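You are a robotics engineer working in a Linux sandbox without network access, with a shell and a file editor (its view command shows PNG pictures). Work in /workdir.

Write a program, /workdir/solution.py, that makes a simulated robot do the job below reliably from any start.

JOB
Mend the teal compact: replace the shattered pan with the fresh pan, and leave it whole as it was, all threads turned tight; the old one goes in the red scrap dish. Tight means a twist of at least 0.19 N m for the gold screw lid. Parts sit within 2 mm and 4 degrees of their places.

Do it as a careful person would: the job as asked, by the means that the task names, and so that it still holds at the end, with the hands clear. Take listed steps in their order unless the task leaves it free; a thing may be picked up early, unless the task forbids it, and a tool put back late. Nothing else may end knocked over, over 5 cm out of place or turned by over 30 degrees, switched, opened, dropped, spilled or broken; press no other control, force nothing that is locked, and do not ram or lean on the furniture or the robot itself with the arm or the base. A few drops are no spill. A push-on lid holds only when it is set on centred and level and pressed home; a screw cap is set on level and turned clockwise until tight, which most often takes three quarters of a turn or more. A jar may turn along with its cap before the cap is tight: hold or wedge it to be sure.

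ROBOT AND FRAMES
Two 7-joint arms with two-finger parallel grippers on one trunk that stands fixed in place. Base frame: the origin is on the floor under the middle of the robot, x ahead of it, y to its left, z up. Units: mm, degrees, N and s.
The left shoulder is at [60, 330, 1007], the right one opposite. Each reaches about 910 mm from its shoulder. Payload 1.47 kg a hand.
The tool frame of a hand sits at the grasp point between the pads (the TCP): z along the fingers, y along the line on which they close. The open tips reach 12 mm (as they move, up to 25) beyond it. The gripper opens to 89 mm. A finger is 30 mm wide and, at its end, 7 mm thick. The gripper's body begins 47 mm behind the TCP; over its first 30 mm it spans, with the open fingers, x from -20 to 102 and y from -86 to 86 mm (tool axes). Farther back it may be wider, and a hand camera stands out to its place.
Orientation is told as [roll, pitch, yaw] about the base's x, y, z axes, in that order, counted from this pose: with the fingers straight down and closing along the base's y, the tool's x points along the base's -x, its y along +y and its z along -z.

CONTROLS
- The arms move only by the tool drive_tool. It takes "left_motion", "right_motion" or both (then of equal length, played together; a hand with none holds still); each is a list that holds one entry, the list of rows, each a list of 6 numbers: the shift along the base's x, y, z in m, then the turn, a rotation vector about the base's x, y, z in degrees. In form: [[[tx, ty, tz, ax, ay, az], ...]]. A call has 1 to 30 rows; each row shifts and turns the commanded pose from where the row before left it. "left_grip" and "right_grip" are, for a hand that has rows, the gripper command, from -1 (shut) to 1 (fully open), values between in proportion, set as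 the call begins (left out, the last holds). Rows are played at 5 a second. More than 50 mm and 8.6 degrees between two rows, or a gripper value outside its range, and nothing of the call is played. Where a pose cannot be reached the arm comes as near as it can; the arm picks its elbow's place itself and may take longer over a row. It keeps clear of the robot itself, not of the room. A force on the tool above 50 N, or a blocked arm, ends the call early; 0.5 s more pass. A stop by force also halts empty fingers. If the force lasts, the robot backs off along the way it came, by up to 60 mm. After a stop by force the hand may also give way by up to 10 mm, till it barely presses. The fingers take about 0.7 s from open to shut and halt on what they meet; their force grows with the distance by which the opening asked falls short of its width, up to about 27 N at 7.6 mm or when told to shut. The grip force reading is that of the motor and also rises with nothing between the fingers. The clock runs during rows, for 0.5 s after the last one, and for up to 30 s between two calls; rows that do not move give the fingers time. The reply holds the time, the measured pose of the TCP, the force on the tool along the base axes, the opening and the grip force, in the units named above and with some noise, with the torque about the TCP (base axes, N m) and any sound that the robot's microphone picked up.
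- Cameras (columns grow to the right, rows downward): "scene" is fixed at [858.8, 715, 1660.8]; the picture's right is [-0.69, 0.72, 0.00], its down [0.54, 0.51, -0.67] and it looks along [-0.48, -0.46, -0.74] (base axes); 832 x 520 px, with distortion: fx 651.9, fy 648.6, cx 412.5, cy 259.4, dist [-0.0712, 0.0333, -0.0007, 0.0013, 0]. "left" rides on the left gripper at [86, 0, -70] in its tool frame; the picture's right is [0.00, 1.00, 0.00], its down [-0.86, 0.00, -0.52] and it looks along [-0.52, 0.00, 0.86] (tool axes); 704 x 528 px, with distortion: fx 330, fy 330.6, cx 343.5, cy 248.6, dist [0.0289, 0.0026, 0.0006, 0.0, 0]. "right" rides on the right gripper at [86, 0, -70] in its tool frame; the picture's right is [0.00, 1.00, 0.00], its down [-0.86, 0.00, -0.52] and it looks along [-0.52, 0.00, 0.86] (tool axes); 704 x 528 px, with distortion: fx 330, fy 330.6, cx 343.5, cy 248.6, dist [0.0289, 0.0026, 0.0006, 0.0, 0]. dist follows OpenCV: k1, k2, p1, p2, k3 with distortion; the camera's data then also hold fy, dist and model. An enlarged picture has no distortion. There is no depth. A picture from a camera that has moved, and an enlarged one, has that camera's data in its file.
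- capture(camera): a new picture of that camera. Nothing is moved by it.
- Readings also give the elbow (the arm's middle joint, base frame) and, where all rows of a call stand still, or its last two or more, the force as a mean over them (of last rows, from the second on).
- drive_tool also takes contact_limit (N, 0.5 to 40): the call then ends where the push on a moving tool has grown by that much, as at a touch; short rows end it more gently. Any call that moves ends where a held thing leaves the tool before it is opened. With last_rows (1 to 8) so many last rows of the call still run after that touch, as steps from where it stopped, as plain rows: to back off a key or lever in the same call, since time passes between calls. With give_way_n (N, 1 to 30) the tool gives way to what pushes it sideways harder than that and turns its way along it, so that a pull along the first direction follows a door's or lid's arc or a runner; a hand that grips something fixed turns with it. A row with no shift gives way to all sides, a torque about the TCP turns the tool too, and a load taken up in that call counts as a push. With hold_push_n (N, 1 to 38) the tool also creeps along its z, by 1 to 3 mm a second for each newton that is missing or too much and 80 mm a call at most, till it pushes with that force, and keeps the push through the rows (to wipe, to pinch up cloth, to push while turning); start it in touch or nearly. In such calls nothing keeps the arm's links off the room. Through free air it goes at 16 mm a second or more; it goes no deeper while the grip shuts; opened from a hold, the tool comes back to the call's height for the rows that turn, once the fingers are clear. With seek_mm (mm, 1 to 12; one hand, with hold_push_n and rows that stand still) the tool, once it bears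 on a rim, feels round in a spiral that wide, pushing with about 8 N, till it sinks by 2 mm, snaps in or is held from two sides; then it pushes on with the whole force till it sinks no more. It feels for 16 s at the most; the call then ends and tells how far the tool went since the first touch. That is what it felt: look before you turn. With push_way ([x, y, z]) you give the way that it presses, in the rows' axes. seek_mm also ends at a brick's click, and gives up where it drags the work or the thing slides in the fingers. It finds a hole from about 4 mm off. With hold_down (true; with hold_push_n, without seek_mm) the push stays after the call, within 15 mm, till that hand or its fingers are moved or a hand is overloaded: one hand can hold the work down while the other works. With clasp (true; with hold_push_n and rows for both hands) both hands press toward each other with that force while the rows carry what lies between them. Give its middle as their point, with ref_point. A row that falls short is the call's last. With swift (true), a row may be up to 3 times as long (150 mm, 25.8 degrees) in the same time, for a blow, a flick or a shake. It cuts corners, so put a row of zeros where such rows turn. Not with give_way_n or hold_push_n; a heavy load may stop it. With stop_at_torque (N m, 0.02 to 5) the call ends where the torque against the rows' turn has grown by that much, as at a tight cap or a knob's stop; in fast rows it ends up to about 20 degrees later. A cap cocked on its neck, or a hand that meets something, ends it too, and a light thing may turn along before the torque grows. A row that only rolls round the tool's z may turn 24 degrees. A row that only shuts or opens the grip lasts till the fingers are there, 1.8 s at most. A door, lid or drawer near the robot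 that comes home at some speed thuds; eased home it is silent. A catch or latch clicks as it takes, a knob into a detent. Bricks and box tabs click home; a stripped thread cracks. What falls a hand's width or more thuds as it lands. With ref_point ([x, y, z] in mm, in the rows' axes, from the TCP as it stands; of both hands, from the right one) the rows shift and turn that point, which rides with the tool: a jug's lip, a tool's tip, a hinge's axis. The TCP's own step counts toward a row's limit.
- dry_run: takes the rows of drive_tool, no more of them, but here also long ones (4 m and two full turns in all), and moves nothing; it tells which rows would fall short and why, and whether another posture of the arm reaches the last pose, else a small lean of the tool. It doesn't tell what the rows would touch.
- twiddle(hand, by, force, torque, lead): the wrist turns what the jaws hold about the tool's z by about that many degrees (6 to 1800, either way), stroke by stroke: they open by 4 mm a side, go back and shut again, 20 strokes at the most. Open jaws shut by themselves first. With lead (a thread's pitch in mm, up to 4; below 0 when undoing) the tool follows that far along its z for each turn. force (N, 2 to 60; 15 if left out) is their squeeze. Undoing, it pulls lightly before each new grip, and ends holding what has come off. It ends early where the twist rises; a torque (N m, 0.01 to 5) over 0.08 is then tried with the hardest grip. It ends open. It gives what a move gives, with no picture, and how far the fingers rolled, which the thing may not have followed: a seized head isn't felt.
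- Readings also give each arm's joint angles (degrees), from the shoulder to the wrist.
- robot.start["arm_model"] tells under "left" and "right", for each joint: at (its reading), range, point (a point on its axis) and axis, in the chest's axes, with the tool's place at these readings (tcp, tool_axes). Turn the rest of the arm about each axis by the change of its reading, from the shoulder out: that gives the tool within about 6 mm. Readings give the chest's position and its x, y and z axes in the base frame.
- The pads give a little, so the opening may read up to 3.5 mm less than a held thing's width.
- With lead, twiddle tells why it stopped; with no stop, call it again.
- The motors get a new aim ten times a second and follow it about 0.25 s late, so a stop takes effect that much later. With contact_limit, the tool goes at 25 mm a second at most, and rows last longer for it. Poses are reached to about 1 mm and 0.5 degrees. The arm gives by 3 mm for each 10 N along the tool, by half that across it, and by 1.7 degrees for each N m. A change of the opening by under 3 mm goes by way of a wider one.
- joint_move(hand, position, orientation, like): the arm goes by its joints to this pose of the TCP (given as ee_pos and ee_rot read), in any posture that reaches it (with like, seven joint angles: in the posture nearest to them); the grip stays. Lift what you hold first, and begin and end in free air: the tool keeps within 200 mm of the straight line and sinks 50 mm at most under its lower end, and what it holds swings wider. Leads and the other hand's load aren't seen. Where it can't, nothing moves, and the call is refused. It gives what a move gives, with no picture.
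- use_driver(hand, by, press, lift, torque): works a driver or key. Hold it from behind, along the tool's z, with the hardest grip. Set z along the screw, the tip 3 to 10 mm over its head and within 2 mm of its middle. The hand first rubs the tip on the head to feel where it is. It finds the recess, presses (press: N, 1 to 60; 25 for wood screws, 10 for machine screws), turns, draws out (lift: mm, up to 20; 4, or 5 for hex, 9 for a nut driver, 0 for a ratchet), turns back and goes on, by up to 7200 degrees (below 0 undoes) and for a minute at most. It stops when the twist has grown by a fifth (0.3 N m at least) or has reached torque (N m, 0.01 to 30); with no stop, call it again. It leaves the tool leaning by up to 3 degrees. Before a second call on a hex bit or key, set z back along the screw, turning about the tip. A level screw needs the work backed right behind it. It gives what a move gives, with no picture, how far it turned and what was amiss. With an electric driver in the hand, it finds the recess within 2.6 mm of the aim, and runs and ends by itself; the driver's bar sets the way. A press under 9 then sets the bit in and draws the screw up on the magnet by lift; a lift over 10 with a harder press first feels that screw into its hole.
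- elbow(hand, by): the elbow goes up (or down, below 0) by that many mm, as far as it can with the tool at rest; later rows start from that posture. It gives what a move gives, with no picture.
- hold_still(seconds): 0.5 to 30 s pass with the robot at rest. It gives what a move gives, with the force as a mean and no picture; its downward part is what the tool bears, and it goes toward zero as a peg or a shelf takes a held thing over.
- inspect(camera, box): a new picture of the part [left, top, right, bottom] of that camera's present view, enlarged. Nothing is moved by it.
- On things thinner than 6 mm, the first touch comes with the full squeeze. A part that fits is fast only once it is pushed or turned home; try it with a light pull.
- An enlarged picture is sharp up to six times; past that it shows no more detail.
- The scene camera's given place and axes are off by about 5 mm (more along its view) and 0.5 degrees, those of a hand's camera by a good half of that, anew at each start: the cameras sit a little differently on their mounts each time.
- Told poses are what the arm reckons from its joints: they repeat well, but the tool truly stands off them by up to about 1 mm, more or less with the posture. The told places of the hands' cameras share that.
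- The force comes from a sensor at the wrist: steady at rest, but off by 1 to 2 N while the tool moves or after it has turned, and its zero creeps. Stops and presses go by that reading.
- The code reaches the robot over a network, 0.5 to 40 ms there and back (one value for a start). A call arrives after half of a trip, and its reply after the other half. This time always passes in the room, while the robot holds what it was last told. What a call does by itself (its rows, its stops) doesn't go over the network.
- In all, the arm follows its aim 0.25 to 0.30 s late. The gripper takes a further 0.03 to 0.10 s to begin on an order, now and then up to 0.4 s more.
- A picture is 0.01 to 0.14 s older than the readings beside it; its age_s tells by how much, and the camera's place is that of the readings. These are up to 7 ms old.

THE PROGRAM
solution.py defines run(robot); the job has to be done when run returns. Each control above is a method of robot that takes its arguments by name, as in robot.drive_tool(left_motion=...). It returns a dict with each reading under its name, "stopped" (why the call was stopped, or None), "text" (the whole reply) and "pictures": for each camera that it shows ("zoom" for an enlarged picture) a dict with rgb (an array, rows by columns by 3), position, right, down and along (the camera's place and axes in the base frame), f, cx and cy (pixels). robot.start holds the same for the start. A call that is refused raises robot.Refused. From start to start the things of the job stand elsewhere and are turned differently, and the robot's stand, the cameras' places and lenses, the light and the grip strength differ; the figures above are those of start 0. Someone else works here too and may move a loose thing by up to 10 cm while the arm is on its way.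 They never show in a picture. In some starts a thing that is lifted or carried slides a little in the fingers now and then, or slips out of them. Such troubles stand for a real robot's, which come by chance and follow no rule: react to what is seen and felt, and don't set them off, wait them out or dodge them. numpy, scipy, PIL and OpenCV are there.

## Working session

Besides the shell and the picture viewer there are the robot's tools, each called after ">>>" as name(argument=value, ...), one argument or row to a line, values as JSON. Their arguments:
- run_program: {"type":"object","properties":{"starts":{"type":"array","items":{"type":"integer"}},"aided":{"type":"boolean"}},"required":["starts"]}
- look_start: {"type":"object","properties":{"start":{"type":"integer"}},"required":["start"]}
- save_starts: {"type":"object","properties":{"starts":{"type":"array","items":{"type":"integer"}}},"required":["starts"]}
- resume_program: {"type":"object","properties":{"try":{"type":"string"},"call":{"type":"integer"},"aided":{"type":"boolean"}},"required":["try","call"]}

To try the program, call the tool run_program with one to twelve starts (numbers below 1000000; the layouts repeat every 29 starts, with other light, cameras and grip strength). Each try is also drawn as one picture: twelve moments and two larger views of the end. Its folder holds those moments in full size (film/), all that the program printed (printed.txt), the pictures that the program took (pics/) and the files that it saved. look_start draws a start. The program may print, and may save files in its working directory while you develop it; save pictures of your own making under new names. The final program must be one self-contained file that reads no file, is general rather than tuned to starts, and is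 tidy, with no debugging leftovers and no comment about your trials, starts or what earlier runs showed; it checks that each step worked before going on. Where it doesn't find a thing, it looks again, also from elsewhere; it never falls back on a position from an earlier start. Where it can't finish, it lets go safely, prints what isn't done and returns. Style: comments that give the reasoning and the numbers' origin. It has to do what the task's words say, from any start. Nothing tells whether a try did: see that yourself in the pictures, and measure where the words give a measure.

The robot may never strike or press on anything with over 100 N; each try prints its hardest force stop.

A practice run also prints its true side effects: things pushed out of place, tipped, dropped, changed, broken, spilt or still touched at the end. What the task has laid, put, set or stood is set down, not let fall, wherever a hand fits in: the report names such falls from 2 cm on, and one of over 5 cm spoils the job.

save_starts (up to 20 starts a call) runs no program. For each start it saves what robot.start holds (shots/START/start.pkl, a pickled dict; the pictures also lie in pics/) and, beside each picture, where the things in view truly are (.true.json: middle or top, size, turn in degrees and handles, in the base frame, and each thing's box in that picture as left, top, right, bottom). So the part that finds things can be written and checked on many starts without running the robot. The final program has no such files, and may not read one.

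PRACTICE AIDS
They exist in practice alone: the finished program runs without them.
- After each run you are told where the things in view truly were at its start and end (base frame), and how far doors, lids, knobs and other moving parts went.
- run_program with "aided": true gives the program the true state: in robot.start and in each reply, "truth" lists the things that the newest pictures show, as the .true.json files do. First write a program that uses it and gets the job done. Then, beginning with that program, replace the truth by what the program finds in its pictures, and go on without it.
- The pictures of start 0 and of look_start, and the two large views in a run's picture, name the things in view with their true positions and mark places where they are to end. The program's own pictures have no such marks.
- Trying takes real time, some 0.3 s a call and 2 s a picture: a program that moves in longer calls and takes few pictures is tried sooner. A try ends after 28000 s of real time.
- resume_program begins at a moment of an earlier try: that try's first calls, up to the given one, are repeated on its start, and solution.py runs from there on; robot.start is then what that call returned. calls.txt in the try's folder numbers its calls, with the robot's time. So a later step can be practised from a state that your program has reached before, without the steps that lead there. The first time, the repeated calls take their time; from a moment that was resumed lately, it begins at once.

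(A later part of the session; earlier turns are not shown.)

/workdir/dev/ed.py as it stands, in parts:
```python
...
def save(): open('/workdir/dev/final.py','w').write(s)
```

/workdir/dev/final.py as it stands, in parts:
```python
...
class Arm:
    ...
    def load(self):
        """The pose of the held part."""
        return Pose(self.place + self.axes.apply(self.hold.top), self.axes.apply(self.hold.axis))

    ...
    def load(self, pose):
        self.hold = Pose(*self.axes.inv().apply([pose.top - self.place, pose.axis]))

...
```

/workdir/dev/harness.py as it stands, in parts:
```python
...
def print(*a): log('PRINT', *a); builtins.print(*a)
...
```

>>> run_program(
  starts=[610001,610002,610003,610004,610005,610006,610007,610008,610009,610010,610011,610012],
)

```text
start 610001: the program ran to its end; ended at 220 s after 182 calls; force stops 0; side effects: none; picture: runs/044_start610001/film.png
truly, at the start (base frame, mm): fresh pan middle [628.0, 165.0, 780.0], turned -90.0 degrees; gold screw lid middle [628.0, 50.0, 786.0], turned -90.0 degrees; shattered pan middle [628.0, 50.0, 784.0], turned -90.0 degrees; scrap dish top [616.0, -75.0, 772.0], turned -90.0 degrees; red scrap dish middle [616.0, -75.0, 776.0], turned -90.0 degrees; small work board middle [588.0, 50.0, 767.0], turned -90.0 degrees; teal compact middle [628.0, 50.0, 775.0], turned -90.0 degrees
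truly, at the end (base frame, mm): fresh pan middle [628.0, 50.0, 784.0], turned -92.0 degrees; gold screw lid middle [628.0, 50.0, 786.0], turned 93.0 degrees; shattered pan middle [616.0, -75.0, 777.0], turned -89.0 degrees; scrap dish top [616.0, -75.0, 772.0], turned -90.0 degrees; red scrap dish middle [616.0, -75.0, 776.0], turned -90.0 degrees; small work board middle [588.0, 50.0, 767.0], turned -90.0 degrees; teal compact middle [628.0, 50.0, 775.0], turned -91.0 degrees
truly, parts that move: palette lid turns from 0 (shut) to 180 (open) degrees: 180 at the start, 180 to 180 on the way, 180 at the end
The compact is mended; its lid was tightened with 0.29 N m.

start 610002: the program ran to its end; ended at 218 s after 181 calls; force stops 0; side effects: none; picture: runs/044_start610002/film.png
truly, at the start (base frame, mm): fresh pan middle [628.0, 115.0, 780.0], turned -90.0 degrees; gold screw lid middle [628.0, 0.0, 786.0], turned -90.0 degrees; shattered pan middle [628.0, 0.0, 784.0], turned -90.0 degrees; scrap dish top [616.0, -125.0, 772.0], turned -90.0 degrees; red scrap dish middle [616.0, -125.0, 776.0], turned -90.0 degrees; small work board middle [588.0, 0.0, 767.0], turned -90.0 degrees; teal compact middle [628.0, 0.0, 775.0], turned -90.0 degrees
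truly, at the end (base frame, mm): fresh pan middle [628.0, 0.0, 784.0], turned -90.0 degrees; gold screw lid middle [628.0, 0.0, 786.0], turned 80.0 degrees; shattered pan middle [616.0, -127.0, 777.0], turned -89.0 degrees; scrap dish top [616.0, -125.0, 772.0], turned -90.0 degrees; red scrap dish middle [616.0, -125.0, 776.0], turned -90.0 degrees; small work board middle [588.0, 0.0, 767.0], turned -90.0 degrees
truly, parts that move: palette lid turns from 0 (shut) to 180 (open) degrees: 180 at the start, 180 to 180 on the way, 180 at the end
The compact is mended; its lid was tightened with 0.28 N m.

start 610003: the program ran to its end; ended at 234 s after 193 calls; force stops 0; side effects: none; picture: runs/044_start610003/film.png
truly, at the start (base frame, mm): fresh pan middle [678.0, 115.0, 780.0], turned -90.0 degrees; gold screw lid middle [678.0, 0.0, 786.0], turned -90.0 degrees; shattered pan middle [678.0, 0.0, 784.0], turned -90.0 degrees; scrap dish top [666.0, -125.0, 772.0], turned -90.0 degrees; red scrap dish middle [666.0, -125.0, 776.0], turned -90.0 degrees; small work board middle [638.0, 0.0, 767.0], turned -90.0 degrees; teal compact middle [678.0, 0.0, 775.0], turned -90.0 degrees
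truly, at the end (base frame, mm): fresh pan middle [679.0, 0.0, 784.0], turned -91.0 degrees; gold screw lid middle [679.0, 0.0, 786.0], turned 74.0 degrees; shattered pan middle [667.0, -127.0, 777.0], turned -89.0 degrees; scrap dish top [667.0, -125.0, 772.0], turned -90.0 degrees; red scrap dish middle [667.0, -125.0, 776.0], turned -90.0 degrees
truly, parts that move: palette lid turns from 0 (shut) to 180 (open) degrees: 180 at the start, 180 to 180 on the way, 180 at the end
The compact is mended; its lid was tightened with 0.28 N m.

start 610004: the program ran to its end; ended at 187 s after 160 calls; force stops 0; side effects: none; picture: runs/044_start610004/film.png
truly, at the start (base frame, mm): fresh pan middle [628.0, 65.0, 780.0], turned -90.0 degrees; gold screw lid middle [628.0, -50.0, 786.0], turned -90.0 degrees; shattered pan middle [628.0, -50.0, 784.0], turned -90.0 degrees; scrap dish top [616.0, -175.0, 772.0], turned -90.0 degrees; red scrap dish middle [616.0, -175.0, 776.0], turned -90.0 degrees; small work board middle [588.0, -50.0, 767.0], turned -90.0 degrees; teal compact middle [628.0, -50.0, 775.0], turned -90.0 degrees
truly, at the end (base frame, mm): fresh pan middle [628.0, -51.0, 784.0], turned -90.0 degrees; gold screw lid middle [628.0, -51.0, 786.0], turned 142.0 degrees; shattered pan middle [616.0, -176.0, 777.0], turned -89.0 degrees; scrap dish top [616.0, -175.0, 772.0], turned -90.0 degrees; red scrap dish middle [616.0, -175.0, 776.0], turned -90.0 degrees; small work board middle [588.0, -51.0, 767.0], turned -90.0 degrees; teal compact middle [628.0, -51.0, 775.0], turned -91.0 degrees
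truly, parts that move: palette lid turns from 0 (shut) to 180 (open) degrees: 180 at the start, 180 to 180 on the way, 180 at the end
The compact is mended; its lid was tightened with 0.30 N m.

start 610005: the program ran to its end; ended at 223 s after 181 calls; force stops 0; side effects: none; picture: runs/044_start610005/film.png
truly, at the start (base frame, mm): fresh pan middle [628.0, 165.0, 780.0], turned -90.0 degrees; gold screw lid middle [628.0, 50.0, 786.0], turned -90.0 degrees; shattered pan middle [628.0, 50.0, 784.0], turned -90.0 degrees; scrap dish top [616.0, -75.0, 772.0], turned -90.0 degrees; small work board middle [588.0, 50.0, 767.0], turned -90.0 degrees; red scrap dish middle [616.0, -75.0, 776.0], turned -90.0 degrees; teal compact middle [628.0, 50.0, 775.0], turned -90.0 degrees
truly, at the end (base frame, mm): fresh pan middle [628.0, 50.0, 784.0], turned -85.0 degrees; gold screw lid middle [628.0, 50.0, 786.0], turned 95.0 degrees; shattered pan middle [616.0, -76.0, 777.0], turned -90.0 degrees; scrap dish top [616.0, -75.0, 772.0], turned -90.0 degrees; red scrap dish middle [616.0, -75.0, 776.0], turned -90.0 degrees; small work board middle [588.0, 50.0, 767.0], turned -90.0 degrees; teal compact middle [628.0, 50.0, 775.0], turned -91.0 degrees
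truly, parts that move: palette lid turns from 0 (shut) to 180 (open) degrees: 180 at the start, 180 to 180 on the way, 180 at the end
The compact is mended; its lid was tightened with 0.28 N m.

start 610006: the program ran to its end; ended at 219 s after 180 calls; force stops 0; side effects: none; picture: runs/044_start610006/film.png
truly, at the start (base frame, mm): fresh pan middle [628.0, 115.0, 780.0], turned -90.0 degrees; gold screw lid middle [628.0, 0.0, 786.0], turned -90.0 degrees; shattered pan middle [628.0, 0.0, 784.0], turned -90.0 degrees; scrap dish top [616.0, -125.0, 772.0], turned -90.0 degrees; small work board middle [588.0, 0.0, 767.0], turned -90.0 degrees; teal compact middle [628.0, 0.0, 775.0], turned -90.0 degrees; red scrap dish middle [616.0, -125.0, 776.0], turned -90.0 degrees
truly, at the end (base frame, mm): fresh pan middle [629.0, 0.0, 784.0], turned -91.0 degrees; gold screw lid middle [628.0, 0.0, 786.0], turned 93.0 degrees; shattered pan middle [617.0, -126.0, 777.0], turned -89.0 degrees; scrap dish top [616.0, -125.0, 772.0], turned -90.0 degrees; red scrap dish middle [616.0, -125.0, 776.0], turned -90.0 degrees; small work board middle [588.0, 0.0, 767.0], turned -90.0 degrees
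truly, parts that move: palette lid turns from 0 (shut) to 180 (open) degrees: 180 at the start, 180 to 180 on the way, 180 at the end
The compact is mended; its lid was tightened with 0.28 N m.

start 610007: the program ran to its end; ended at 221 s after 182 calls; force stops 0; side effects: none; picture: runs/044_start610007/film.png
truly, at the start (base frame, mm): fresh pan middle [678.0, 115.0, 780.0], turned -90.0 degrees; gold screw lid middle [678.0, 0.0, 786.0], turned -90.0 degrees; shattered pan middle [678.0, 0.0, 784.0], turned -90.0 degrees; scrap dish top [666.0, -125.0, 772.0], turned -90.0 degrees; red scrap dish middle [666.0, -125.0, 776.0], turned -90.0 degrees; small work board middle [638.0, 0.0, 767.0], turned -90.0 degrees; teal compact middle [678.0, 0.0, 775.0], turned -90.0 degrees
truly, at the end (base frame, mm): fresh pan middle [679.0, -1.0, 784.0], turned -89.0 degrees; gold screw lid middle [679.0, 0.0, 786.0], turned 108.0 degrees; shattered pan middle [666.0, -126.0, 777.0], turned -89.0 degrees; scrap dish top [666.0, -125.0, 772.0], turned -90.0 degrees; red scrap dish middle [666.0, -125.0, 776.0], turned -90.0 degrees
truly, parts that move: palette lid turns from 0 (shut) to 180 (open) degrees: 180 at the start, 180 to 180 on the way, 180 at the end
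The compact is mended; its lid was tightened with 0.30 N m.

start 610008: the program ran to its end; ended at 190 s after 161 calls; force stops 0; side effects: none; picture: runs/044_start610008/film.png
truly, at the start (base frame, mm): fresh pan middle [628.0, 65.0, 780.0], turned -90.0 degrees; gold screw lid middle [628.0, -50.0, 786.0], turned -90.0 degrees; shattered pan middle [628.0, -50.0, 784.0], turned -90.0 degrees; scrap dish top [616.0, -175.0, 772.0], turned -90.0 degrees; small work board middle [588.0, -50.0, 767.0], turned -90.0 degrees; teal compact middle [628.0, -50.0, 775.0], turned -90.0 degrees; red scrap dish middle [616.0, -175.0, 776.0], turned -90.0 degrees
truly, at the end (base frame, mm): fresh pan middle [628.0, -51.0, 784.0], turned -92.0 degrees; gold screw lid middle [627.0, -50.0, 786.0], turned 141.0 degrees; shattered pan middle [614.0, -175.0, 777.0], turned -89.0 degrees; scrap dish top [615.0, -175.0, 772.0], turned -90.0 degrees; red scrap dish middle [615.0, -175.0, 776.0], turned -90.0 degrees; small work board middle [587.0, -50.0, 767.0], turned -90.0 degrees; teal compact middle [627.0, -50.0, 775.0], turned -91.0 degrees
truly, parts that move: palette lid turns from 0 (shut) to 180 (open) degrees: 180 at the start, 180 to 180 on the way, 180 at the end
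The compact is mended; its lid was tightened with 0.31 N m.

start 610009: the program ran to its end; ended at 219 s after 182 calls; force stops 0; side effects: none; picture: runs/044_start610009/film.png
truly, at the start (base frame, mm): fresh pan middle [628.0, 165.0, 780.0], turned -90.0 degrees; gold screw lid middle [628.0, 50.0, 786.0], turned -90.0 degrees; shattered pan middle [628.0, 50.0, 784.0], turned -90.0 degrees; scrap dish top [616.0, -75.0, 772.0], turned -90.0 degrees; red scrap dish middle [616.0, -75.0, 776.0], turned -90.0 degrees; small work board middle [588.0, 50.0, 767.0], turned -90.0 degrees; teal compact middle [628.0, 50.0, 775.0], turned -90.0 degrees
truly, at the end (base frame, mm): fresh pan middle [628.0, 50.0, 784.0], turned -91.0 degrees; gold screw lid middle [628.0, 50.0, 786.0], turned 104.0 degrees; shattered pan middle [616.0, -75.0, 777.0], turned -89.0 degrees; scrap dish top [616.0, -75.0, 772.0], turned -90.0 degrees; red scrap dish middle [616.0, -75.0, 776.0], turned -90.0 degrees; small work board middle [588.0, 50.0, 767.0], turned -90.0 degrees; teal compact middle [628.0, 50.0, 775.0], turned -91.0 degrees
truly, parts that move: palette lid turns from 0 (shut) to 180 (open) degrees: 180 at the start, 180 to 180 on the way, 180 at the end
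The compact is mended; its lid was tightened with 0.30 N m.

start 610010: the program ran to its end; ended at 213 s after 183 calls; force stops 0; side effects: none; picture: runs/044_start610010/film.png
truly, at the start (base frame, mm): fresh pan middle [628.0, 115.0, 780.0], turned -90.0 degrees; gold screw lid middle [628.0, 0.0, 786.0], turned -90.0 degrees; shattered pan middle [628.0, 0.0, 784.0], turned -90.0 degrees; scrap dish top [616.0, -125.0, 772.0], turned -90.0 degrees; small work board middle [588.0, 0.0, 767.0], turned -90.0 degrees; teal compact middle [628.0, 0.0, 775.0], turned -90.0 degrees; red scrap dish middle [616.0, -125.0, 776.0], turned -90.0 degrees
truly, at the end (base frame, mm): fresh pan middle [628.0, 0.0, 784.0], turned -91.0 degrees; gold screw lid middle [628.0, 0.0, 786.0], turned 101.0 degrees; shattered pan middle [617.0, -126.0, 777.0], turned -90.0 degrees; scrap dish top [616.0, -125.0, 772.0], turned -90.0 degrees; red scrap dish middle [616.0, -125.0, 776.0], turned -90.0 degrees; small work board middle [588.0, 0.0, 767.0], turned -90.0 degrees
truly, parts that move: palette lid turns from 0 (shut) to 180 (open) degrees: 180 at the start, 180 to 180 on the way, 180 at the end
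The compact is mended; its lid was tightened with 0.28 N m.

start 610011: the program ran to its end; ended at 221 s after 182 calls; force stops 0; side effects: none; picture: runs/044_start610011/film.png
truly, at the start (base frame, mm): fresh pan middle [678.0, 115.0, 780.0], turned -90.0 degrees; gold screw lid middle [678.0, 0.0, 786.0], turned -90.0 degrees; shattered pan middle [678.0, 0.0, 784.0], turned -90.0 degrees; scrap dish top [666.0, -125.0, 772.0], turned -90.0 degrees; red scrap dish middle [666.0, -125.0, 776.0], turned -90.0 degrees; small work board middle [638.0, 0.0, 767.0], turned -90.0 degrees; teal compact middle [678.0, 0.0, 775.0], turned -90.0 degrees
truly, at the end (base frame, mm): fresh pan middle [679.0, 0.0, 784.0], turned -90.0 degrees; gold screw lid middle [679.0, 0.0, 786.0], turned 77.0 degrees; shattered pan middle [668.0, -126.0, 777.0], turned -89.0 degrees; scrap dish top [667.0, -125.0, 772.0], turned -90.0 degrees; red scrap dish middle [667.0, -125.0, 776.0], turned -90.0 degrees
truly, parts that move: palette lid turns from 0 (shut) to 180 (open) degrees: 180 at the start, 180 to 180 on the way, 180 at the end
The compact is mended; its lid was tightened with 0.31 N m.

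start 610012: the program ran to its end; ended at 225 s after 182 calls; force stops 0; side effects: none; picture: runs/044_start610012/film.png
truly, at the start (base frame, mm): fresh pan middle [628.0, 165.0, 780.0], turned -90.0 degrees; gold screw lid middle [628.0, 50.0, 786.0], turned -90.0 degrees; shattered pan middle [628.0, 50.0, 784.0], turned -90.0 degrees; scrap dish top [616.0, -75.0, 772.0], turned -90.0 degrees; red scrap dish middle [616.0, -75.0, 776.0], turned -90.0 degrees; small work board middle [588.0, 50.0, 767.0], turned -90.0 degrees; teal compact middle [628.0, 50.0, 775.0], turned -90.0 degrees
truly, at the end (base frame, mm): fresh pan middle [628.0, 50.0, 784.0], turned -91.0 degrees; gold screw lid middle [628.0, 50.0, 786.0], turned 120.0 degrees; shattered pan middle [617.0, -73.0, 777.0], turned -89.0 degrees; scrap dish top [616.0, -75.0, 772.0], turned -90.0 degrees; red scrap dish middle [616.0, -75.0, 776.0], turned -90.0 degrees; small work board middle [588.0, 50.0, 767.0], turned -90.0 degrees; teal compact middle [628.0, 50.0, 775.0], turned -91.0 degrees
truly, parts that move: palette lid turns from 0 (shut) to 180 (open) degrees: 180 at the start, 180 to 180 on the way, 180 at the end
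The compact is mended; its lid was tightened with 0.30 N m.
```

View /workdir/runs/044_start610005/film.png

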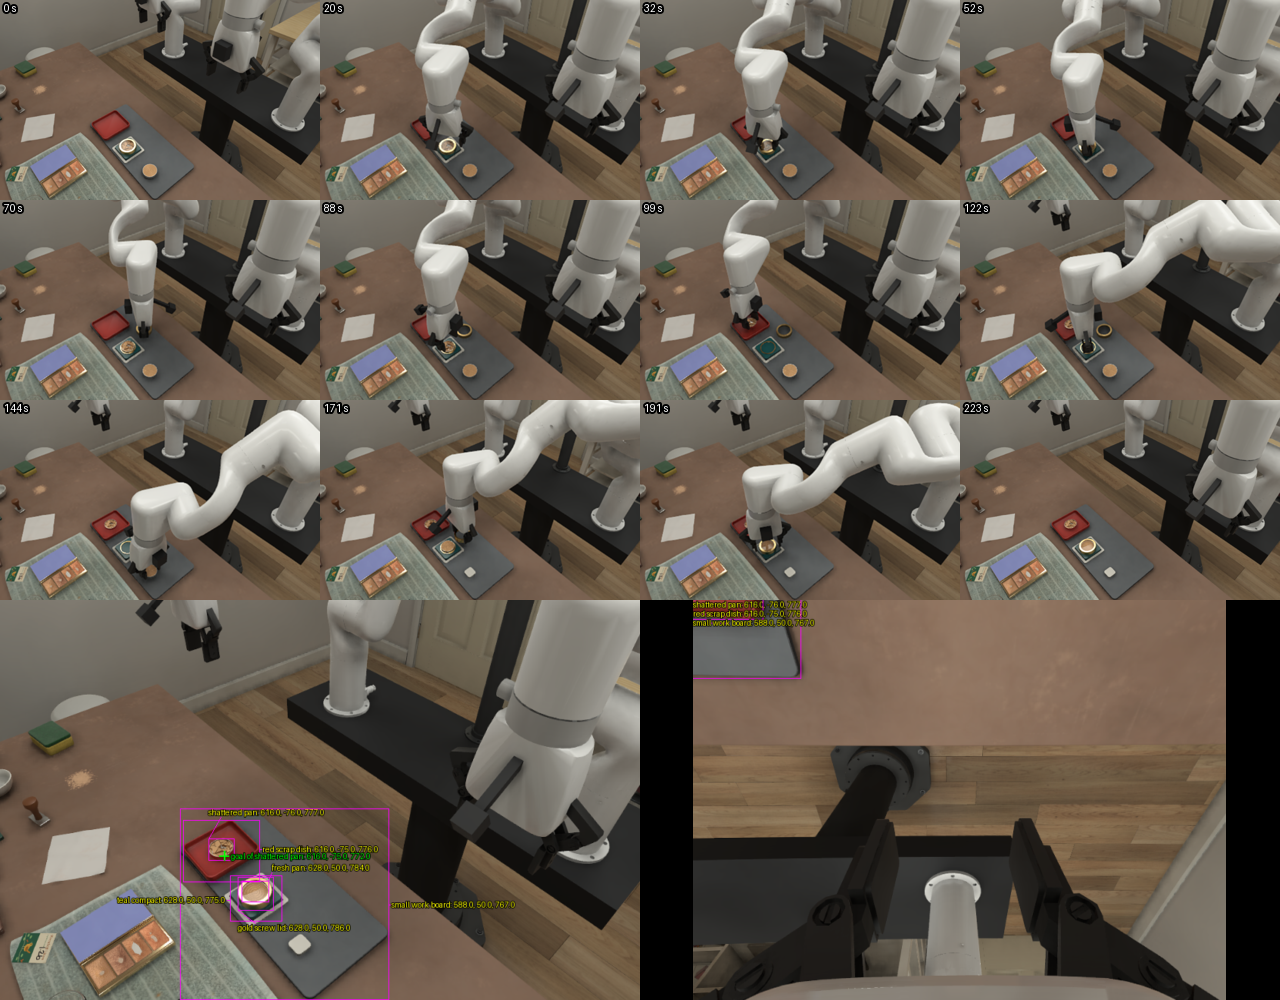

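```bash
cd /workdir/runs/044_start610005; ls; ls pics | wc -l; cut -c1-230 calls.txt | sed -n 95,150p
```

```text
calls.txt
film
film.png
pics
printed.txt
solution.py
132
95 117.9 s capture
96 118.0 s inspect
97 122.0 s drive_tool
98 122.0 s capture
99 122.1 s inspect
100 125.4 s drive_tool
101 125.4 s capture
102 125.5 s inspect
103 128.8 s drive_tool
104 129.7 s drive_tool
105 133.7 s drive_tool
106 134.9 s drive_tool
107 135.6 s drive_tool
108 137.9 s drive_tool
109 138.0 s capture
110 138.2 s inspect
111 139.2 s drive_tool
112 141.2 s drive_tool
113 142.1 s drive_tool
114 143.8 s drive_tool
115 145.1 s drive_tool
116 146.0 s drive_tool
117 146.1 s capture
118 146.1 s inspect
119 147.7 s drive_tool
120 147.7 s capture
121 147.8 s inspect
122 150.5 s drive_tool
123 151.4 s drive_tool
124 153.2 s drive_tool
125 154.6 s drive_tool
126 155.6 s drive_tool
127 156.4 s drive_tool
128 157.9 s drive_tool
129 158.0 s capture
130 158.2 s inspect
131 161.6 s drive_tool
132 161.6 s capture
133 161.9 s inspect
134 163.0 s drive_tool
135 165.4 s drive_tool
136 166.3 s drive_tool
137 168.0 s drive_tool
138 169.5 s drive_tool
139 171.2 s drive_tool
140 171.2 s capture
141 171.3 s inspect
142 174.7 s drive_tool
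143 174.8 s capture
144 174.8 s inspect
145 176.2 s drive_tool
146 177.1 s drive_tool
147 178.6 s drive_tool
148 179.7 s drive_tool
149 180.4 s drive_tool
150 189.8 s drive_tool
```

```bash
cd /workdir/runs/044_start610005; ls pics | tr '\n' ' '; echo; python3 - <<'E'
import json,glob,math
for f in sorted(glob.glob('pics/*.json')):
    d=json.load(open(f))
    if 'zoom' in f: continue
    r=d['right']
    print(f, [round(v,1) for v in d['position']], round(math.degrees(math.atan2(r[1],r[0])),1), round(d['along'][2],3))
E
```

```text
000_left.json 000_left.png 000_right.json 000_right.png 000_scene.json 000_scene.png 005_right.json 005_right.png 006_zoom.json 006_zoom.png 009_right.json 009_right.png 010_zoom.json 010_zoom.png 013_right.json 013_right.png 014_zoom.json 014_zoom.png 016_right.json 016_right.png 017_zoom.json 017_zoom.png 026_right.json 026_right.png 028_right.json 028_right.png 029_zoom.json 029_zoom.png 030_zoom.json 030_zoom.png 033_right.json 033_right.png 034_zoom.json 034_zoom.png 053_right.json 053_right.png 054_zoom.json 054_zoom.png 056_right.json 056_right.png 058_right.json 058_right.png 059_zoom.json 059_zoom.png 070_right.json 070_right.png 071_zoom.json 071_zoom.png 074_right.json 074_right.png 076_right.json 076_right.png 077_zoom.json 077_zoom.png 086_right.json 086_right.png 088_right.json 088_right.png 089_zoom.json 089_zoom.png 099_right.json 099_right.png 100_zoom.json 100_zoom.png 101_right.json 101_right.png 102_zoom.json 102_zoom.png 107_left.json 107_left.png 108_zoom.json 108_zoom.png 109_left.json 109_left.png 110_zoom.json 110_zoom.png 111_left.json 111_left.png 112_zoom.json 112_zoom.png 113_left.json 113_left.png 114_zoom.json 114_zoom.png 117_left.json 117_left.png 118_zoom.json 118_zoom.png 120_left.json 120_left.png 121_zoom.json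 121_zoom.png 130_left.json 130_left.png 131_zoom.json 131_zoom.png 139_left.json 139_left.png 140_zoom.json 140_zoom.png 142_left.json 142_left.png 143_zoom.json 143_zoom.png 152_left.json 152_left.png 153_zoom.json 153_zoom.png 156_left.json 156_left.png 157_zoom.json 157_zoom.png 165_left.json 165_left.png 166_zoom.json 166_zoom.png 168_left.json 168_left.png 169_zoom.json 169_zoom.png 202_left.json 202_left.png 203_zoom.json 203_zoom.png 205_left.json 205_left.png 206_zoom.json 206_zoom.png 207_left.json 207_left.png 208_zoom.json 208_zoom.png 
pics/000_left.json [323.6, 217.0, 1125.8] 90.1 -0.857
pics/000_right.json [283.7, -128.3, 1143.4] 89.8 -0.857
pics/000_scene.json [856.3, 472.7, 1434.7] 139.4 -0.673
pics/005_right.json [617.3, -80.7, 1071.7] -89.9 -0.944
pics/009_right.json [576.7, 121.0, 899.3] 34.3 -0.859
pics/013_right.json [696.8, 97.2, 899.1] -56.6 -0.856
pics/016_right.json [674.3, -22.7, 899.3] -146.0 -0.854
pics/026_right.json [626.9, 48.6, 1068.6] -89.8 -0.946
pics/028_right.json [628.3, 49.5, 1082.6] -90.0 -0.944
pics/033_right.json [648.7, -35.1, 902.3] -166.6 -0.854
pics/053_right.json [559.4, 99.8, 887.9] 53.4 -0.856
pics/056_right.json [517.9, 40.2, 887.6] 53.4 -0.857
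pics/058_right.json [471.4, 76.0, 887.1] 53.3 -0.856
pics/070_right.json [471.4, 76.3, 892.1] 53.4 -0.857
pics/074_right.json [616.0, -81.1, 1076.8] -90.1 -0.947
pics/076_right.json [656.1, -34.0, 900.0] -161.3 -0.854
pics/086_right.json [623.3, -101.0, 891.7] -161.2 -0.855
pics/088_right.json [643.3, -156.7, 893.4] -161.2 -0.857
pics/099_right.json [642.6, -157.6, 891.8] -161.2 -0.853
pics/101_right.json [642.5, -157.6, 891.7] -161.2 -0.853
pics/107_left.json [666.9, 128.8, 904.0] -26.6 -0.855
pics/109_left.json [666.8, 128.7, 903.9] -26.6 -0.855
pics/111_left.json [666.8, 128.8, 903.9] -26.6 -0.855
pics/113_left.json [666.8, 128.8, 903.9] -26.6 -0.855
pics/117_left.json [707.0, 10.3, 903.4] -116.1 -0.857
pics/120_left.json [590.7, -27.3, 905.0] 153.6 -0.856
pics/130_left.json [626.2, 79.2, 896.4] 178.6 -0.856
pics/139_left.json [630.0, 26.7, 892.5] 179.0 -0.855
pics/142_left.json [627.3, -36.7, 892.2] 179.0 -0.856
pics/152_left.json [627.1, -33.6, 900.5] 178.9 -0.858
pics/156_left.json [627.5, 21.5, 894.2] -92.5 -0.857
pics/165_left.json [654.7, 50.4, 888.4] -92.6 -0.854
pics/168_left.json [623.6, 136.5, 889.1] 3.8 -0.859
pics/202_left.json [638.5, 137.0, 907.3] -6.1 -0.855
pics/205_left.json [615.5, -76.1, 1077.2] -90.2 -0.945
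pics/207_left.json [615.6, -75.9, 1077.2] -90.1 -0.945
```

```bash
cd /workdir/runs/044_start610005; python3 - <<'E'
from PIL import Image
ims=[Image.open(f'pics/{n}_zoom.png').resize((528,396)) for n in ('131','143','153','166','169','203')]
W=Image.new('RGB',(528*3,396*2))
for i,im in enumerate(ims): W.paste(im,(528*(i%3),396*(i//3)))
W.save('/workdir/dev/m610005.png')
E
```

```text
(no output)
```

View /workdir/dev/m610005.png

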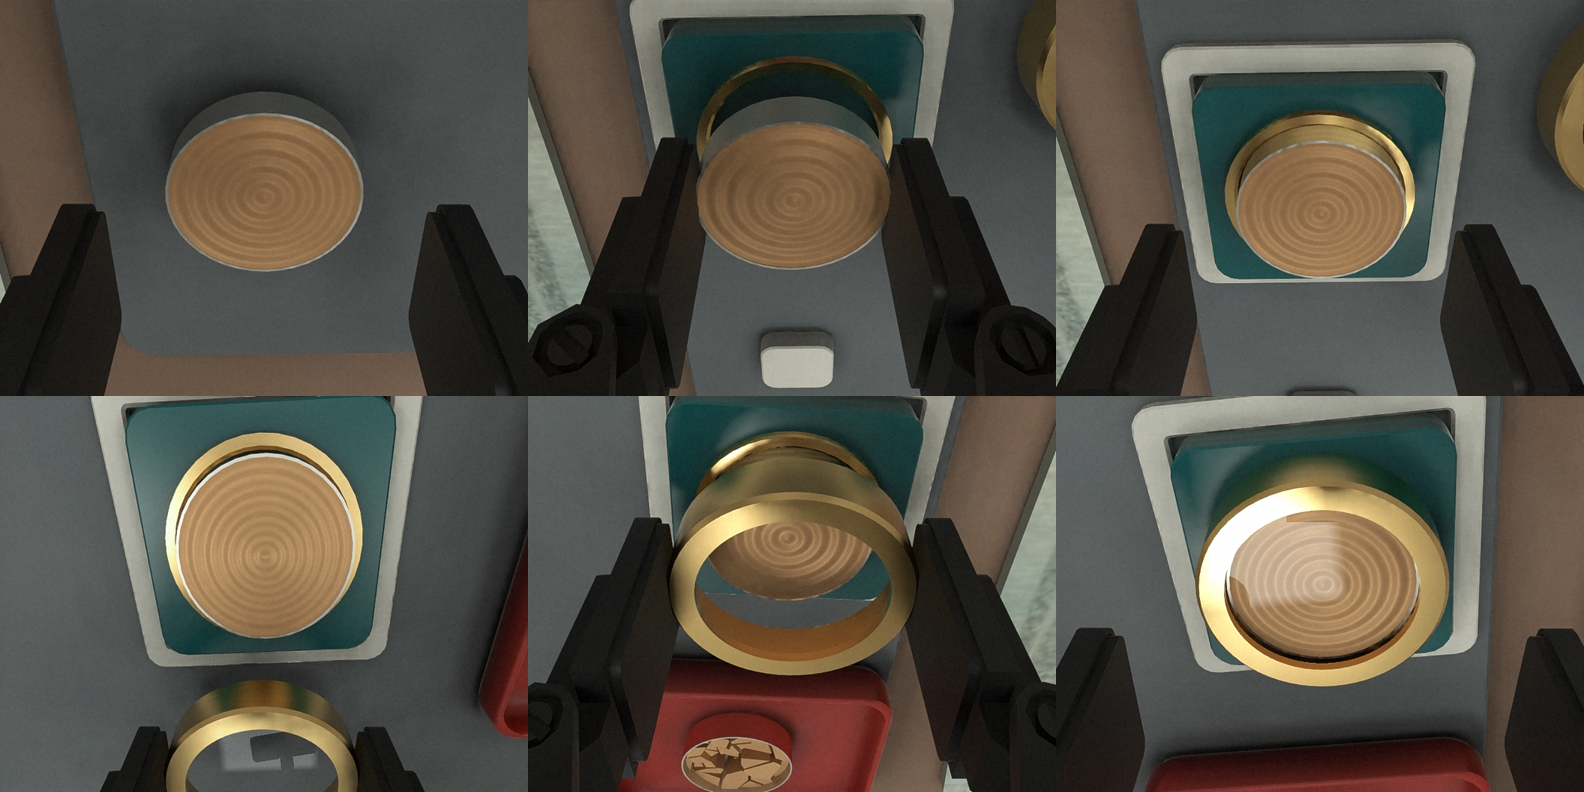

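```bash
cd /workdir; cat > solution.py <<'E'
def run(robot):
    r = robot.capture(camera='left')
    for t in r.get('truth', []):
        if 'fresh' in str(t.get('name', t)):
            print(t)
    print(r['left_ee_pos'], r['left_ee_rot'], r['left_finger_gap'])
E
```

```text
(no output)
```

>>> resume_program(
  try="044_start610005",
  call=112,
  aided=true,
)

```text
start 610005: the program crashed; ended at 141 s after 1 calls; force stops 0; side effects: none; picture: runs/045_start610005/film.png
truly, at the start (base frame, mm): fresh pan middle [628.0, 165.0, 780.0], turned -90.0 degrees; gold screw lid middle [628.0, 50.0, 786.0], turned -90.0 degrees; shattered pan middle [628.0, 50.0, 784.0], turned -90.0 degrees; scrap dish top [616.0, -75.0, 772.0], turned -90.0 degrees; small work board middle [588.0, 50.0, 767.0], turned -90.0 degrees; red scrap dish middle [616.0, -75.0, 776.0], turned -90.0 degrees; teal compact middle [628.0, 50.0, 775.0], turned -90.0 degrees
truly, at the end (base frame, mm): fresh pan middle [628.0, 165.0, 780.0], turned -90.0 degrees; gold screw lid middle [540.0, 25.0, 775.0], turned -10.0 degrees; shattered pan middle [616.0, -76.0, 777.0], turned -89.0 degrees; scrap dish top [616.0, -75.0, 772.0], turned -90.0 degrees; teal compact middle [628.0, 50.0, 775.0], turned -90.0 degrees; small work board middle [588.0, 50.0, 767.0], turned -90.0 degrees; silicone applicator brush middle [842.0, 169.0, 769.0], turned 0.0 degrees; lipstick cap middle [835.0, 135.0, 775.0], turned 86.0 degrees; makeup spatula middle [835.0, 185.0, 767.0], turned -1.0 degrees; peach highlighter pan middle [792.0, 4.0, 771.0], turned -87.0 degrees; red scrap dish middle [616.0, -75.0, 776.0], turned -90.0 degrees; ribbed hand towel middle [848.0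, 50.0, 763.0], its own corners [[705.0, 223.0, 763.0], [715.0, -126.0, 763.0], [974.0, -138.0, 763.0], [970.0, 233.0, 763.0]], 100% lying open; copper highlighter pan middle [823.0, 6.0, 771.0], turned -87.0 degrees; highlighter palette middle [838.0, 6.0, 770.0], turned -87.0 degrees; bronze highlighter pan middle [853.0, 8.0, 771.0], turned -87.0 degrees; sticky note middle [816.0, -66.0, 773.0], its own corners [[778.0, -31.0, 774.0], [781.0, -104.0, 772.0], [854.0, -101.0, 772.0], [851.0, -27.0, 774.0]], 100% lying open
truly, parts that move: palette lid turns from 0 (shut) to 180 (open) degrees: 180 at the start, 180 to 180 on the way, 180 at the end
{'name': 'fresh pan', 'centre': [628.0, 165.0, 780.0], 'size': [44.0, 44.0, 10.0], 'yaw': -90.0, 'tilt': 0, 'foot_top_z': [775.0, 785.0]}
Traceback (most recent call last):
  File "solution.py", line 6, in run
    print(r['left_ee_pos'], r['left_ee_rot'], r['left_finger_gap'])
          ~^^^^^^^^^^^^^^^
KeyError: 'left_ee_pos'
```

>>> resume_program(
  try="044_start610005",
  call=114,
  aided=true,
)

```text
start 610005: the program crashed; ended at 144 s after 1 calls; force stops 0; side effects: fresh pan is still touched; picture: runs/046_start610005/film.png
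truly, at the start (base frame, mm): fresh pan middle [628.0, 165.0, 780.0], turned -90.0 degrees; gold screw lid middle [628.0, 50.0, 786.0], turned -90.0 degrees; shattered pan middle [628.0, 50.0, 784.0], turned -90.0 degrees; scrap dish top [616.0, -75.0, 772.0], turned -90.0 degrees; small work board middle [588.0, 50.0, 767.0], turned -90.0 degrees; red scrap dish middle [616.0, -75.0, 776.0], turned -90.0 degrees; teal compact middle [628.0, 50.0, 775.0], turned -90.0 degrees
truly, at the end (base frame, mm): fresh pan middle [629.0, 165.0, 781.0], turned -90.0 degrees; gold screw lid middle [540.0, 25.0, 775.0], turned -10.0 degrees; shattered pan middle [616.0, -76.0, 777.0], turned -89.0 degrees; scrap dish top [616.0, -75.0, 772.0], turned -90.0 degrees; teal compact middle [628.0, 50.0, 775.0], turned -90.0 degrees; small work board middle [588.0, 50.0, 767.0], turned -90.0 degrees; silicone applicator brush middle [842.0, 169.0, 769.0], turned 0.0 degrees; lipstick cap middle [835.0, 135.0, 775.0], turned 86.0 degrees; makeup spatula middle [835.0, 185.0, 767.0], turned -1.0 degrees; peach highlighter pan middle [792.0, 4.0, 771.0], turned -87.0 degrees; red scrap dish middle [616.0, -75.0, 776.0], turned -90.0 degrees; ribbed hand towel middle [848.0, 50.0, 763.0], its own corners [[705.0, 223.0, 763.0], [715.0, -126.0, 763.0], [974.0, -138.0, 763.0], [970.0, 233.0, 763.0]], 100% lying open; copper highlighter pan middle [823.0, 6.0, 771.0], turned -87.0 degrees; highlighter palette middle [838.0, 6.0, 770.0], turned -87.0 degrees; bronze highlighter pan middle [853.0, 8.0, 771.0], turned -87.0 degrees; sticky note middle [816.0, -66.0, 773.0], its own corners [[778.0, -31.0, 774.0], [781.0, -104.0, 772.0], [854.0, -101.0, 772.0], [851.0, -27.0, 774.0]],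 100% lying open
{'name': 'fresh pan', 'centre': [629.0, 165.0, 781.0], 'size': [44.0, 44.0, 10.0], 'yaw': -90.0, 'tilt': 2, 'foot_top_z': [775.0, 786.0]}
Traceback (most recent call last):
  File "solution.py", line 6, in run
    print(r['left_ee_pos'], r['left_ee_rot'], r['left_finger_gap'])
          ~^^^^^^^^^^^^^^^
KeyError: 'left_ee_pos'
```

>>> resume_program(
  try="044_start610005",
  call=121,
  aided=true,
)

```text
start 610005: the program crashed; ended at 148 s after 1 calls; force stops 0; side effects: fresh pan is still touched; picture: runs/047_start610005/film.png
truly, at the start (base frame, mm): fresh pan middle [628.0, 165.0, 780.0], turned -90.0 degrees; gold screw lid middle [628.0, 50.0, 786.0], turned -90.0 degrees; shattered pan middle [628.0, 50.0, 784.0], turned -90.0 degrees; scrap dish top [616.0, -75.0, 772.0], turned -90.0 degrees; small work board middle [588.0, 50.0, 767.0], turned -90.0 degrees; red scrap dish middle [616.0, -75.0, 776.0], turned -90.0 degrees; teal compact middle [628.0, 50.0, 775.0], turned -90.0 degrees
truly, at the end (base frame, mm): fresh pan middle [628.0, 47.0, 799.0], turned -90.0 degrees; gold screw lid middle [540.0, 25.0, 775.0], turned -10.0 degrees; shattered pan middle [616.0, -76.0, 777.0], turned -89.0 degrees; teal compact middle [628.0, 50.0, 775.0], turned -90.0 degrees; small work board middle [588.0, 50.0, 767.0], turned -90.0 degrees; red scrap dish middle [616.0, -75.0, 776.0], turned -90.0 degrees; peach highlighter pan middle [792.0, 4.0, 771.0], turned -87.0 degrees; copper highlighter pan middle [823.0, 6.0, 771.0], turned -87.0 degrees; highlighter palette middle [838.0, 6.0, 770.0], turned -87.0 degrees; sticky note middle [816.0, -66.0, 773.0], its own corners [[778.0, -31.0, 774.0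], [781.0, -104.0, 772.0], [854.0, -101.0, 772.0], [851.0, -27.0, 774.0]], 100% lying open; ribbed hand towel middle [848.0, 50.0, 763.0], its own corners [[705.0, 223.0, 763.0], [715.0, -126.0, 763.0], [974.0, -138.0, 763.0], [970.0, 233.0, 763.0]], 100% lying open; lipstick cap middle [835.0, 135.0, 775.0], turned 86.0 degrees; bronze highlighter pan middle [853.0, 8.0, 771.0], turned -87.0 degrees; palette lid middle [841.0, -58.0, 770.0], turned to 180.0 degrees (shut 0.0, open 180.0); silicone applicator brush middle [842.0, 169.0, 769.0], turned 0.0 degrees; makeup spatula middle [835.0, 185.0, 767.0], turned -1.0 degrees
truly, parts that move: palette lid turns from 0 (shut) to 180 (open) degrees: 180 at the start, 180 to 180 on the way, 180 at the end
{'name': 'fresh pan', 'centre': [628.0, 47.0, 799.0], 'size': [44.0, 44.0, 10.0], 'yaw': -90.0, 'tilt': 2, 'foot_top_z': [794.0, 805.0]}
Traceback (most recent call last):
  File "solution.py", line 6, in run
    print(r['left_ee_pos'], r['left_ee_rot'], r['left_finger_gap'])
          ~^^^^^^^^^^^^^^^
KeyError: 'left_ee_pos'
```

>>> resume_program(
  try="044_start610005",
  call=130,
  aided=true,
)

```text
start 610005: the program crashed; ended at 157 s after 1 calls; force stops 0; side effects: none; picture: runs/048_start610005/film.png
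truly, at the start (base frame, mm): fresh pan middle [628.0, 165.0, 780.0], turned -90.0 degrees; gold screw lid middle [628.0, 50.0, 786.0], turned -90.0 degrees; shattered pan middle [628.0, 50.0, 784.0], turned -90.0 degrees; scrap dish top [616.0, -75.0, 772.0], turned -90.0 degrees; small work board middle [588.0, 50.0, 767.0], turned -90.0 degrees; red scrap dish middle [616.0, -75.0, 776.0], turned -90.0 degrees; teal compact middle [628.0, 50.0, 775.0], turned -90.0 degrees
truly, at the end (base frame, mm): fresh pan middle [627.0, 49.0, 784.0], turned -89.0 degrees; gold screw lid middle [540.0, 25.0, 775.0], turned -10.0 degrees; shattered pan middle [616.0, -76.0, 777.0], turned -89.0 degrees; teal compact middle [628.0, 50.0, 775.0], turned -90.0 degrees; small work board middle [588.0, 50.0, 767.0], turned -90.0 degrees; red scrap dish middle [616.0, -75.0, 776.0], turned -90.0 degrees; peach highlighter pan middle [792.0, 4.0, 771.0], turned -87.0 degrees; copper highlighter pan middle [823.0, 6.0, 771.0], turned -87.0 degrees; highlighter palette middle [838.0, 6.0, 770.0], turned -87.0 degrees; sticky note middle [816.0, -66.0, 773.0], its own corners [[778.0, -31.0, 774.0], [781.0, -104.0, 772.0], [854.0, -101.0, 772.0], [851.0, -27.0, 774.0]], 100% lying open; ribbed hand towel middle [848.0, 50.0, 763.0], its own corners [[705.0, 223.0, 763.0], [715.0, -126.0, 763.0], [974.0, -138.0, 763.0], [970.0, 233.0, 763.0]], 100% lying open; lipstick cap middle [835.0, 135.0, 775.0], turned 86.0 degrees; bronze highlighter pan middle [853.0, 8.0, 771.0], turned -87.0 degrees; palette lid middle [841.0, -58.0, 770.0], turned to 180.0 degrees (shut 0.0, open 180.0); silicone applicator brush middle [842.0, 169.0, 769.0], turned 0.0 degrees; makeup spatula middle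 [835.0, 185.0, 767.0], turned -1.0 degrees
truly, parts that move: palette lid turns from 0 (shut) to 180 (open) degrees: 180 at the start, 180 to 180 on the way, 180 at the end
{'name': 'fresh pan', 'centre': [627.0, 49.0, 784.0], 'size': [44.0, 44.0, 10.0], 'yaw': -89.0, 'tilt': 0, 'foot_top_z': [779.0, 789.0]}
Traceback (most recent call last):
  File "solution.py", line 6, in run
    print(r['left_ee_pos'], r['left_ee_rot'], r['left_finger_gap'])
          ~^^^^^^^^^^^^^^^
KeyError: 'left_ee_pos'
```

```bash
cd /workdir; cp dev/final.py solution.py; cmp solution.py runs/044_start610005/solution.py && echo restored
```

```text
restored
```

```bash
cd /workdir; sed -n 143,183p runs/044_start610005/calls.txt | tr '\n' ';'; cat > solution.py <<'E'
def run(robot):
    r = robot.capture(camera='left')
    for t in r.get('truth', []):
        if any(k in t['name'] for k in ('fresh', 'gold', 'teal')):
            print(t)
E
```

```text
143 174.8 s capture;144 174.8 s inspect;145 176.2 s drive_tool;146 177.1 s drive_tool;147 178.6 s drive_tool;148 179.7 s drive_tool;149 180.4 s drive_tool;150 189.8 s drive_tool;151 191.1 s drive_tool;152 191.9 s drive_tool;153 194.6 s drive_tool;154 195.3 s drive_tool;155 196.8 s drive_tool;156 197.6 s drive_tool;157 202.5 s drive_tool;158 203.5 s drive_tool;159 204.2 s drive_tool;160 206.1 s drive_tool;161 206.9 s drive_tool;162 208.3 s drive_tool;163 209.1 s drive_tool;164 209.8 s drive_tool;165 210.5 s drive_tool;166 211.3 s drive_tool;167 212.0 s drive_tool;168 212.8 s drive_tool;169 213.7 s drive_tool;170 214.4 s drive_tool;171 215.2 s drive_tool;172 215.9 s drive_tool;173 215.9 s capture;174 216.1 s inspect;175 219.1 s drive_tool;176 219.2 s capture;177 219.3 s inspect;178 219.6 s capture;179 219.6 s inspect;180 220.6 s drive_tool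;181 223.1 s drive_tool;
```

>>> resume_program(
  try="044_start610005",
  call=149,
  aided=true,
)

```text
start 610005: the program ran to its end; ended at 179 s after 1 calls; force stops 0; side effects: compact screw lid is still touched; picture: runs/049_start610005/film.png
truly, at the start (base frame, mm): fresh pan middle [628.0, 165.0, 780.0], turned -90.0 degrees; gold screw lid middle [628.0, 50.0, 786.0], turned -90.0 degrees; shattered pan middle [628.0, 50.0, 784.0], turned -90.0 degrees; scrap dish top [616.0, -75.0, 772.0], turned -90.0 degrees; small work board middle [588.0, 50.0, 767.0], turned -90.0 degrees; red scrap dish middle [616.0, -75.0, 776.0], turned -90.0 degrees; teal compact middle [628.0, 50.0, 775.0], turned -90.0 degrees
truly, at the end (base frame, mm): fresh pan middle [628.0, 49.0, 784.0], turned -89.0 degrees; gold screw lid middle [628.0, 49.0, 789.0], turned 86.0 degrees; shattered pan middle [616.0, -76.0, 777.0], turned -89.0 degrees; scrap dish top [616.0, -75.0, 772.0], turned -90.0 degrees; teal compact middle [628.0, 49.0, 775.0], turned -90.0 degrees; small work board middle [588.0, 50.0, 767.0], turned -90.0 degrees; red scrap dish middle [616.0, -75.0, 776.0], turned -90.0 degrees; peach highlighter pan middle [792.0, 4.0, 771.0], turned -87.0 degrees; copper highlighter pan middle [823.0, 6.0, 771.0], turned -87.0 degrees; highlighter palette middle [838.0, 6.0, 770.0], turned -87.0 degrees; ribbed hand towel middle [848.0, 50.0, 763.0], its own corners [[705.0, 223.0, 763.0], [715.0, -126.0, 763.0], [974.0, -138.0, 763.0], [970.0, 233.0, 763.0]], 100% lying open; sticky note middle [816.0, -66.0, 773.0], its own corners [[778.0, -31.0, 774.0], [781.0, -104.0, 772.0], [854.0, -101.0, 772.0], [851.0, -27.0, 774.0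]], 100% lying open; lipstick cap middle [835.0, 135.0, 775.0], turned 86.0 degrees; bronze highlighter pan middle [853.0, 8.0, 771.0], turned -87.0 degrees; silicone applicator brush middle [842.0, 169.0, 769.0], turned 0.0 degrees; palette lid middle [841.0, -58.0, 770.0], turned to 180.0 degrees (shut 0.0, open 180.0)
truly, parts that move: palette lid turns from 0 (shut) to 180 (open) degrees: 180 at the start, 180 to 180 on the way, 180 at the end
{'name': 'fresh pan', 'centre': [628.0, 49.0, 784.0], 'size': [44.0, 44.0, 10.0], 'yaw': -89.0, 'tilt': 1, 'foot_top_z': [779.0, 789.0]}
{'name': 'gold screw lid', 'centre': [628.0, 49.0, 789.0], 'size': [57.0, 57.0, 14.0], 'yaw': 86.0, 'tilt': 1, 'foot_top_z': [781.0, 796.0]}
{'name': 'teal compact', 'centre': [628.0, 49.0, 775.0], 'size': [64.0, 64.0, 14.0], 'yaw': -90.0, 'tilt': 1, 'foot_top_z': [768.0, 783.0]}
```

>>> resume_program(
  try="044_start610005",
  call=150,
  aided=true,
)

```text
start 610005: the program ran to its end; ended at 186 s after 1 calls; force stops 0; side effects: compact screw lid is still touched; picture: runs/050_start610005/film.png
truly, at the start (base frame, mm): fresh pan middle [628.0, 165.0, 780.0], turned -90.0 degrees; gold screw lid middle [628.0, 50.0, 786.0], turned -90.0 degrees; shattered pan middle [628.0, 50.0, 784.0], turned -90.0 degrees; scrap dish top [616.0, -75.0, 772.0], turned -90.0 degrees; small work board middle [588.0, 50.0, 767.0], turned -90.0 degrees; red scrap dish middle [616.0, -75.0, 776.0], turned -90.0 degrees; teal compact middle [628.0, 50.0, 775.0], turned -90.0 degrees
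truly, at the end (base frame, mm): fresh pan middle [628.0, 49.0, 784.0], turned -89.0 degrees; gold screw lid middle [628.0, 49.0, 787.0], turned -124.0 degrees; shattered pan middle [616.0, -76.0, 777.0], turned -89.0 degrees; teal compact middle [628.0, 49.0, 775.0], turned -90.0 degrees; small work board middle [588.0, 50.0, 767.0], turned -90.0 degrees; red scrap dish middle [616.0, -75.0, 776.0], turned -90.0 degrees; peach highlighter pan middle [792.0, 4.0, 771.0], turned -87.0 degrees; copper highlighter pan middle [823.0, 6.0, 771.0], turned -87.0 degrees; highlighter palette middle [838.0, 6.0, 770.0], turned -87.0 degrees; ribbed hand towel middle [848.0, 50.0, 763.0], its own corners [[705.0, 223.0, 763.0], [715.0, -126.0, 763.0], [974.0, -138.0, 763.0], [970.0, 233.0, 763.0]], 100% lying open; sticky note middle [816.0, -66.0, 773.0], its own corners [[778.0, -31.0, 774.0], [781.0, -104.0, 772.0], [854.0, -101.0, 772.0], [851.0, -27.0, 774.0]], 100% lying open; lipstick cap middle [835.0, 135.0, 775.0], turned 86.0 degrees; bronze highlighter pan middle [853.0, 8.0, 771.0], turned -87.0 degrees; palette lid middle [841.0, -58.0, 770.0], turned to 180.0 degrees (shut 0.0, open 180.0); silicone applicator brush middle [842.0, 169.0, 769.0], turned 0.0 degrees; makeup spatula middle [835.0, 185.0, 767.0], turned -1.0 degrees
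truly, parts that move: palette lid turns from 0 (shut) to 180 (open) degrees: 180 at the start, 180 to 180 on the way, 180 at the end
{'name': 'fresh pan', 'centre': [628.0, 49.0, 784.0], 'size': [44.0, 44.0, 10.0], 'yaw': -89.0, 'tilt': 0, 'foot_top_z': [779.0, 789.0]}
{'name': 'gold screw lid', 'centre': [628.0, 49.0, 787.0], 'size': [57.0, 57.0, 14.0], 'yaw': -124.0, 'tilt': 0, 'foot_top_z': [780.0, 794.0]}
{'name': 'teal compact', 'centre': [628.0, 49.0, 775.0], 'size': [64.0, 64.0, 14.0], 'yaw': -90.0, 'tilt': 0, 'foot_top_z': [768.0, 782.0]}
```

```bash
cd /workdir; cp dev/final.py solution.py; cmp solution.py runs/044_start610005/solution.py && echo restored
```

```text
restored
```

```bash
cd /workdir; cat > solution.py <<'E'
def run(robot):
    r = robot.capture(camera='left')
    for t in r.get('truth', []):
        if any(k in t['name'] for k in ('fresh', 'gold', 'teal')):
            print(t)
E
```

```text
(no output)
```

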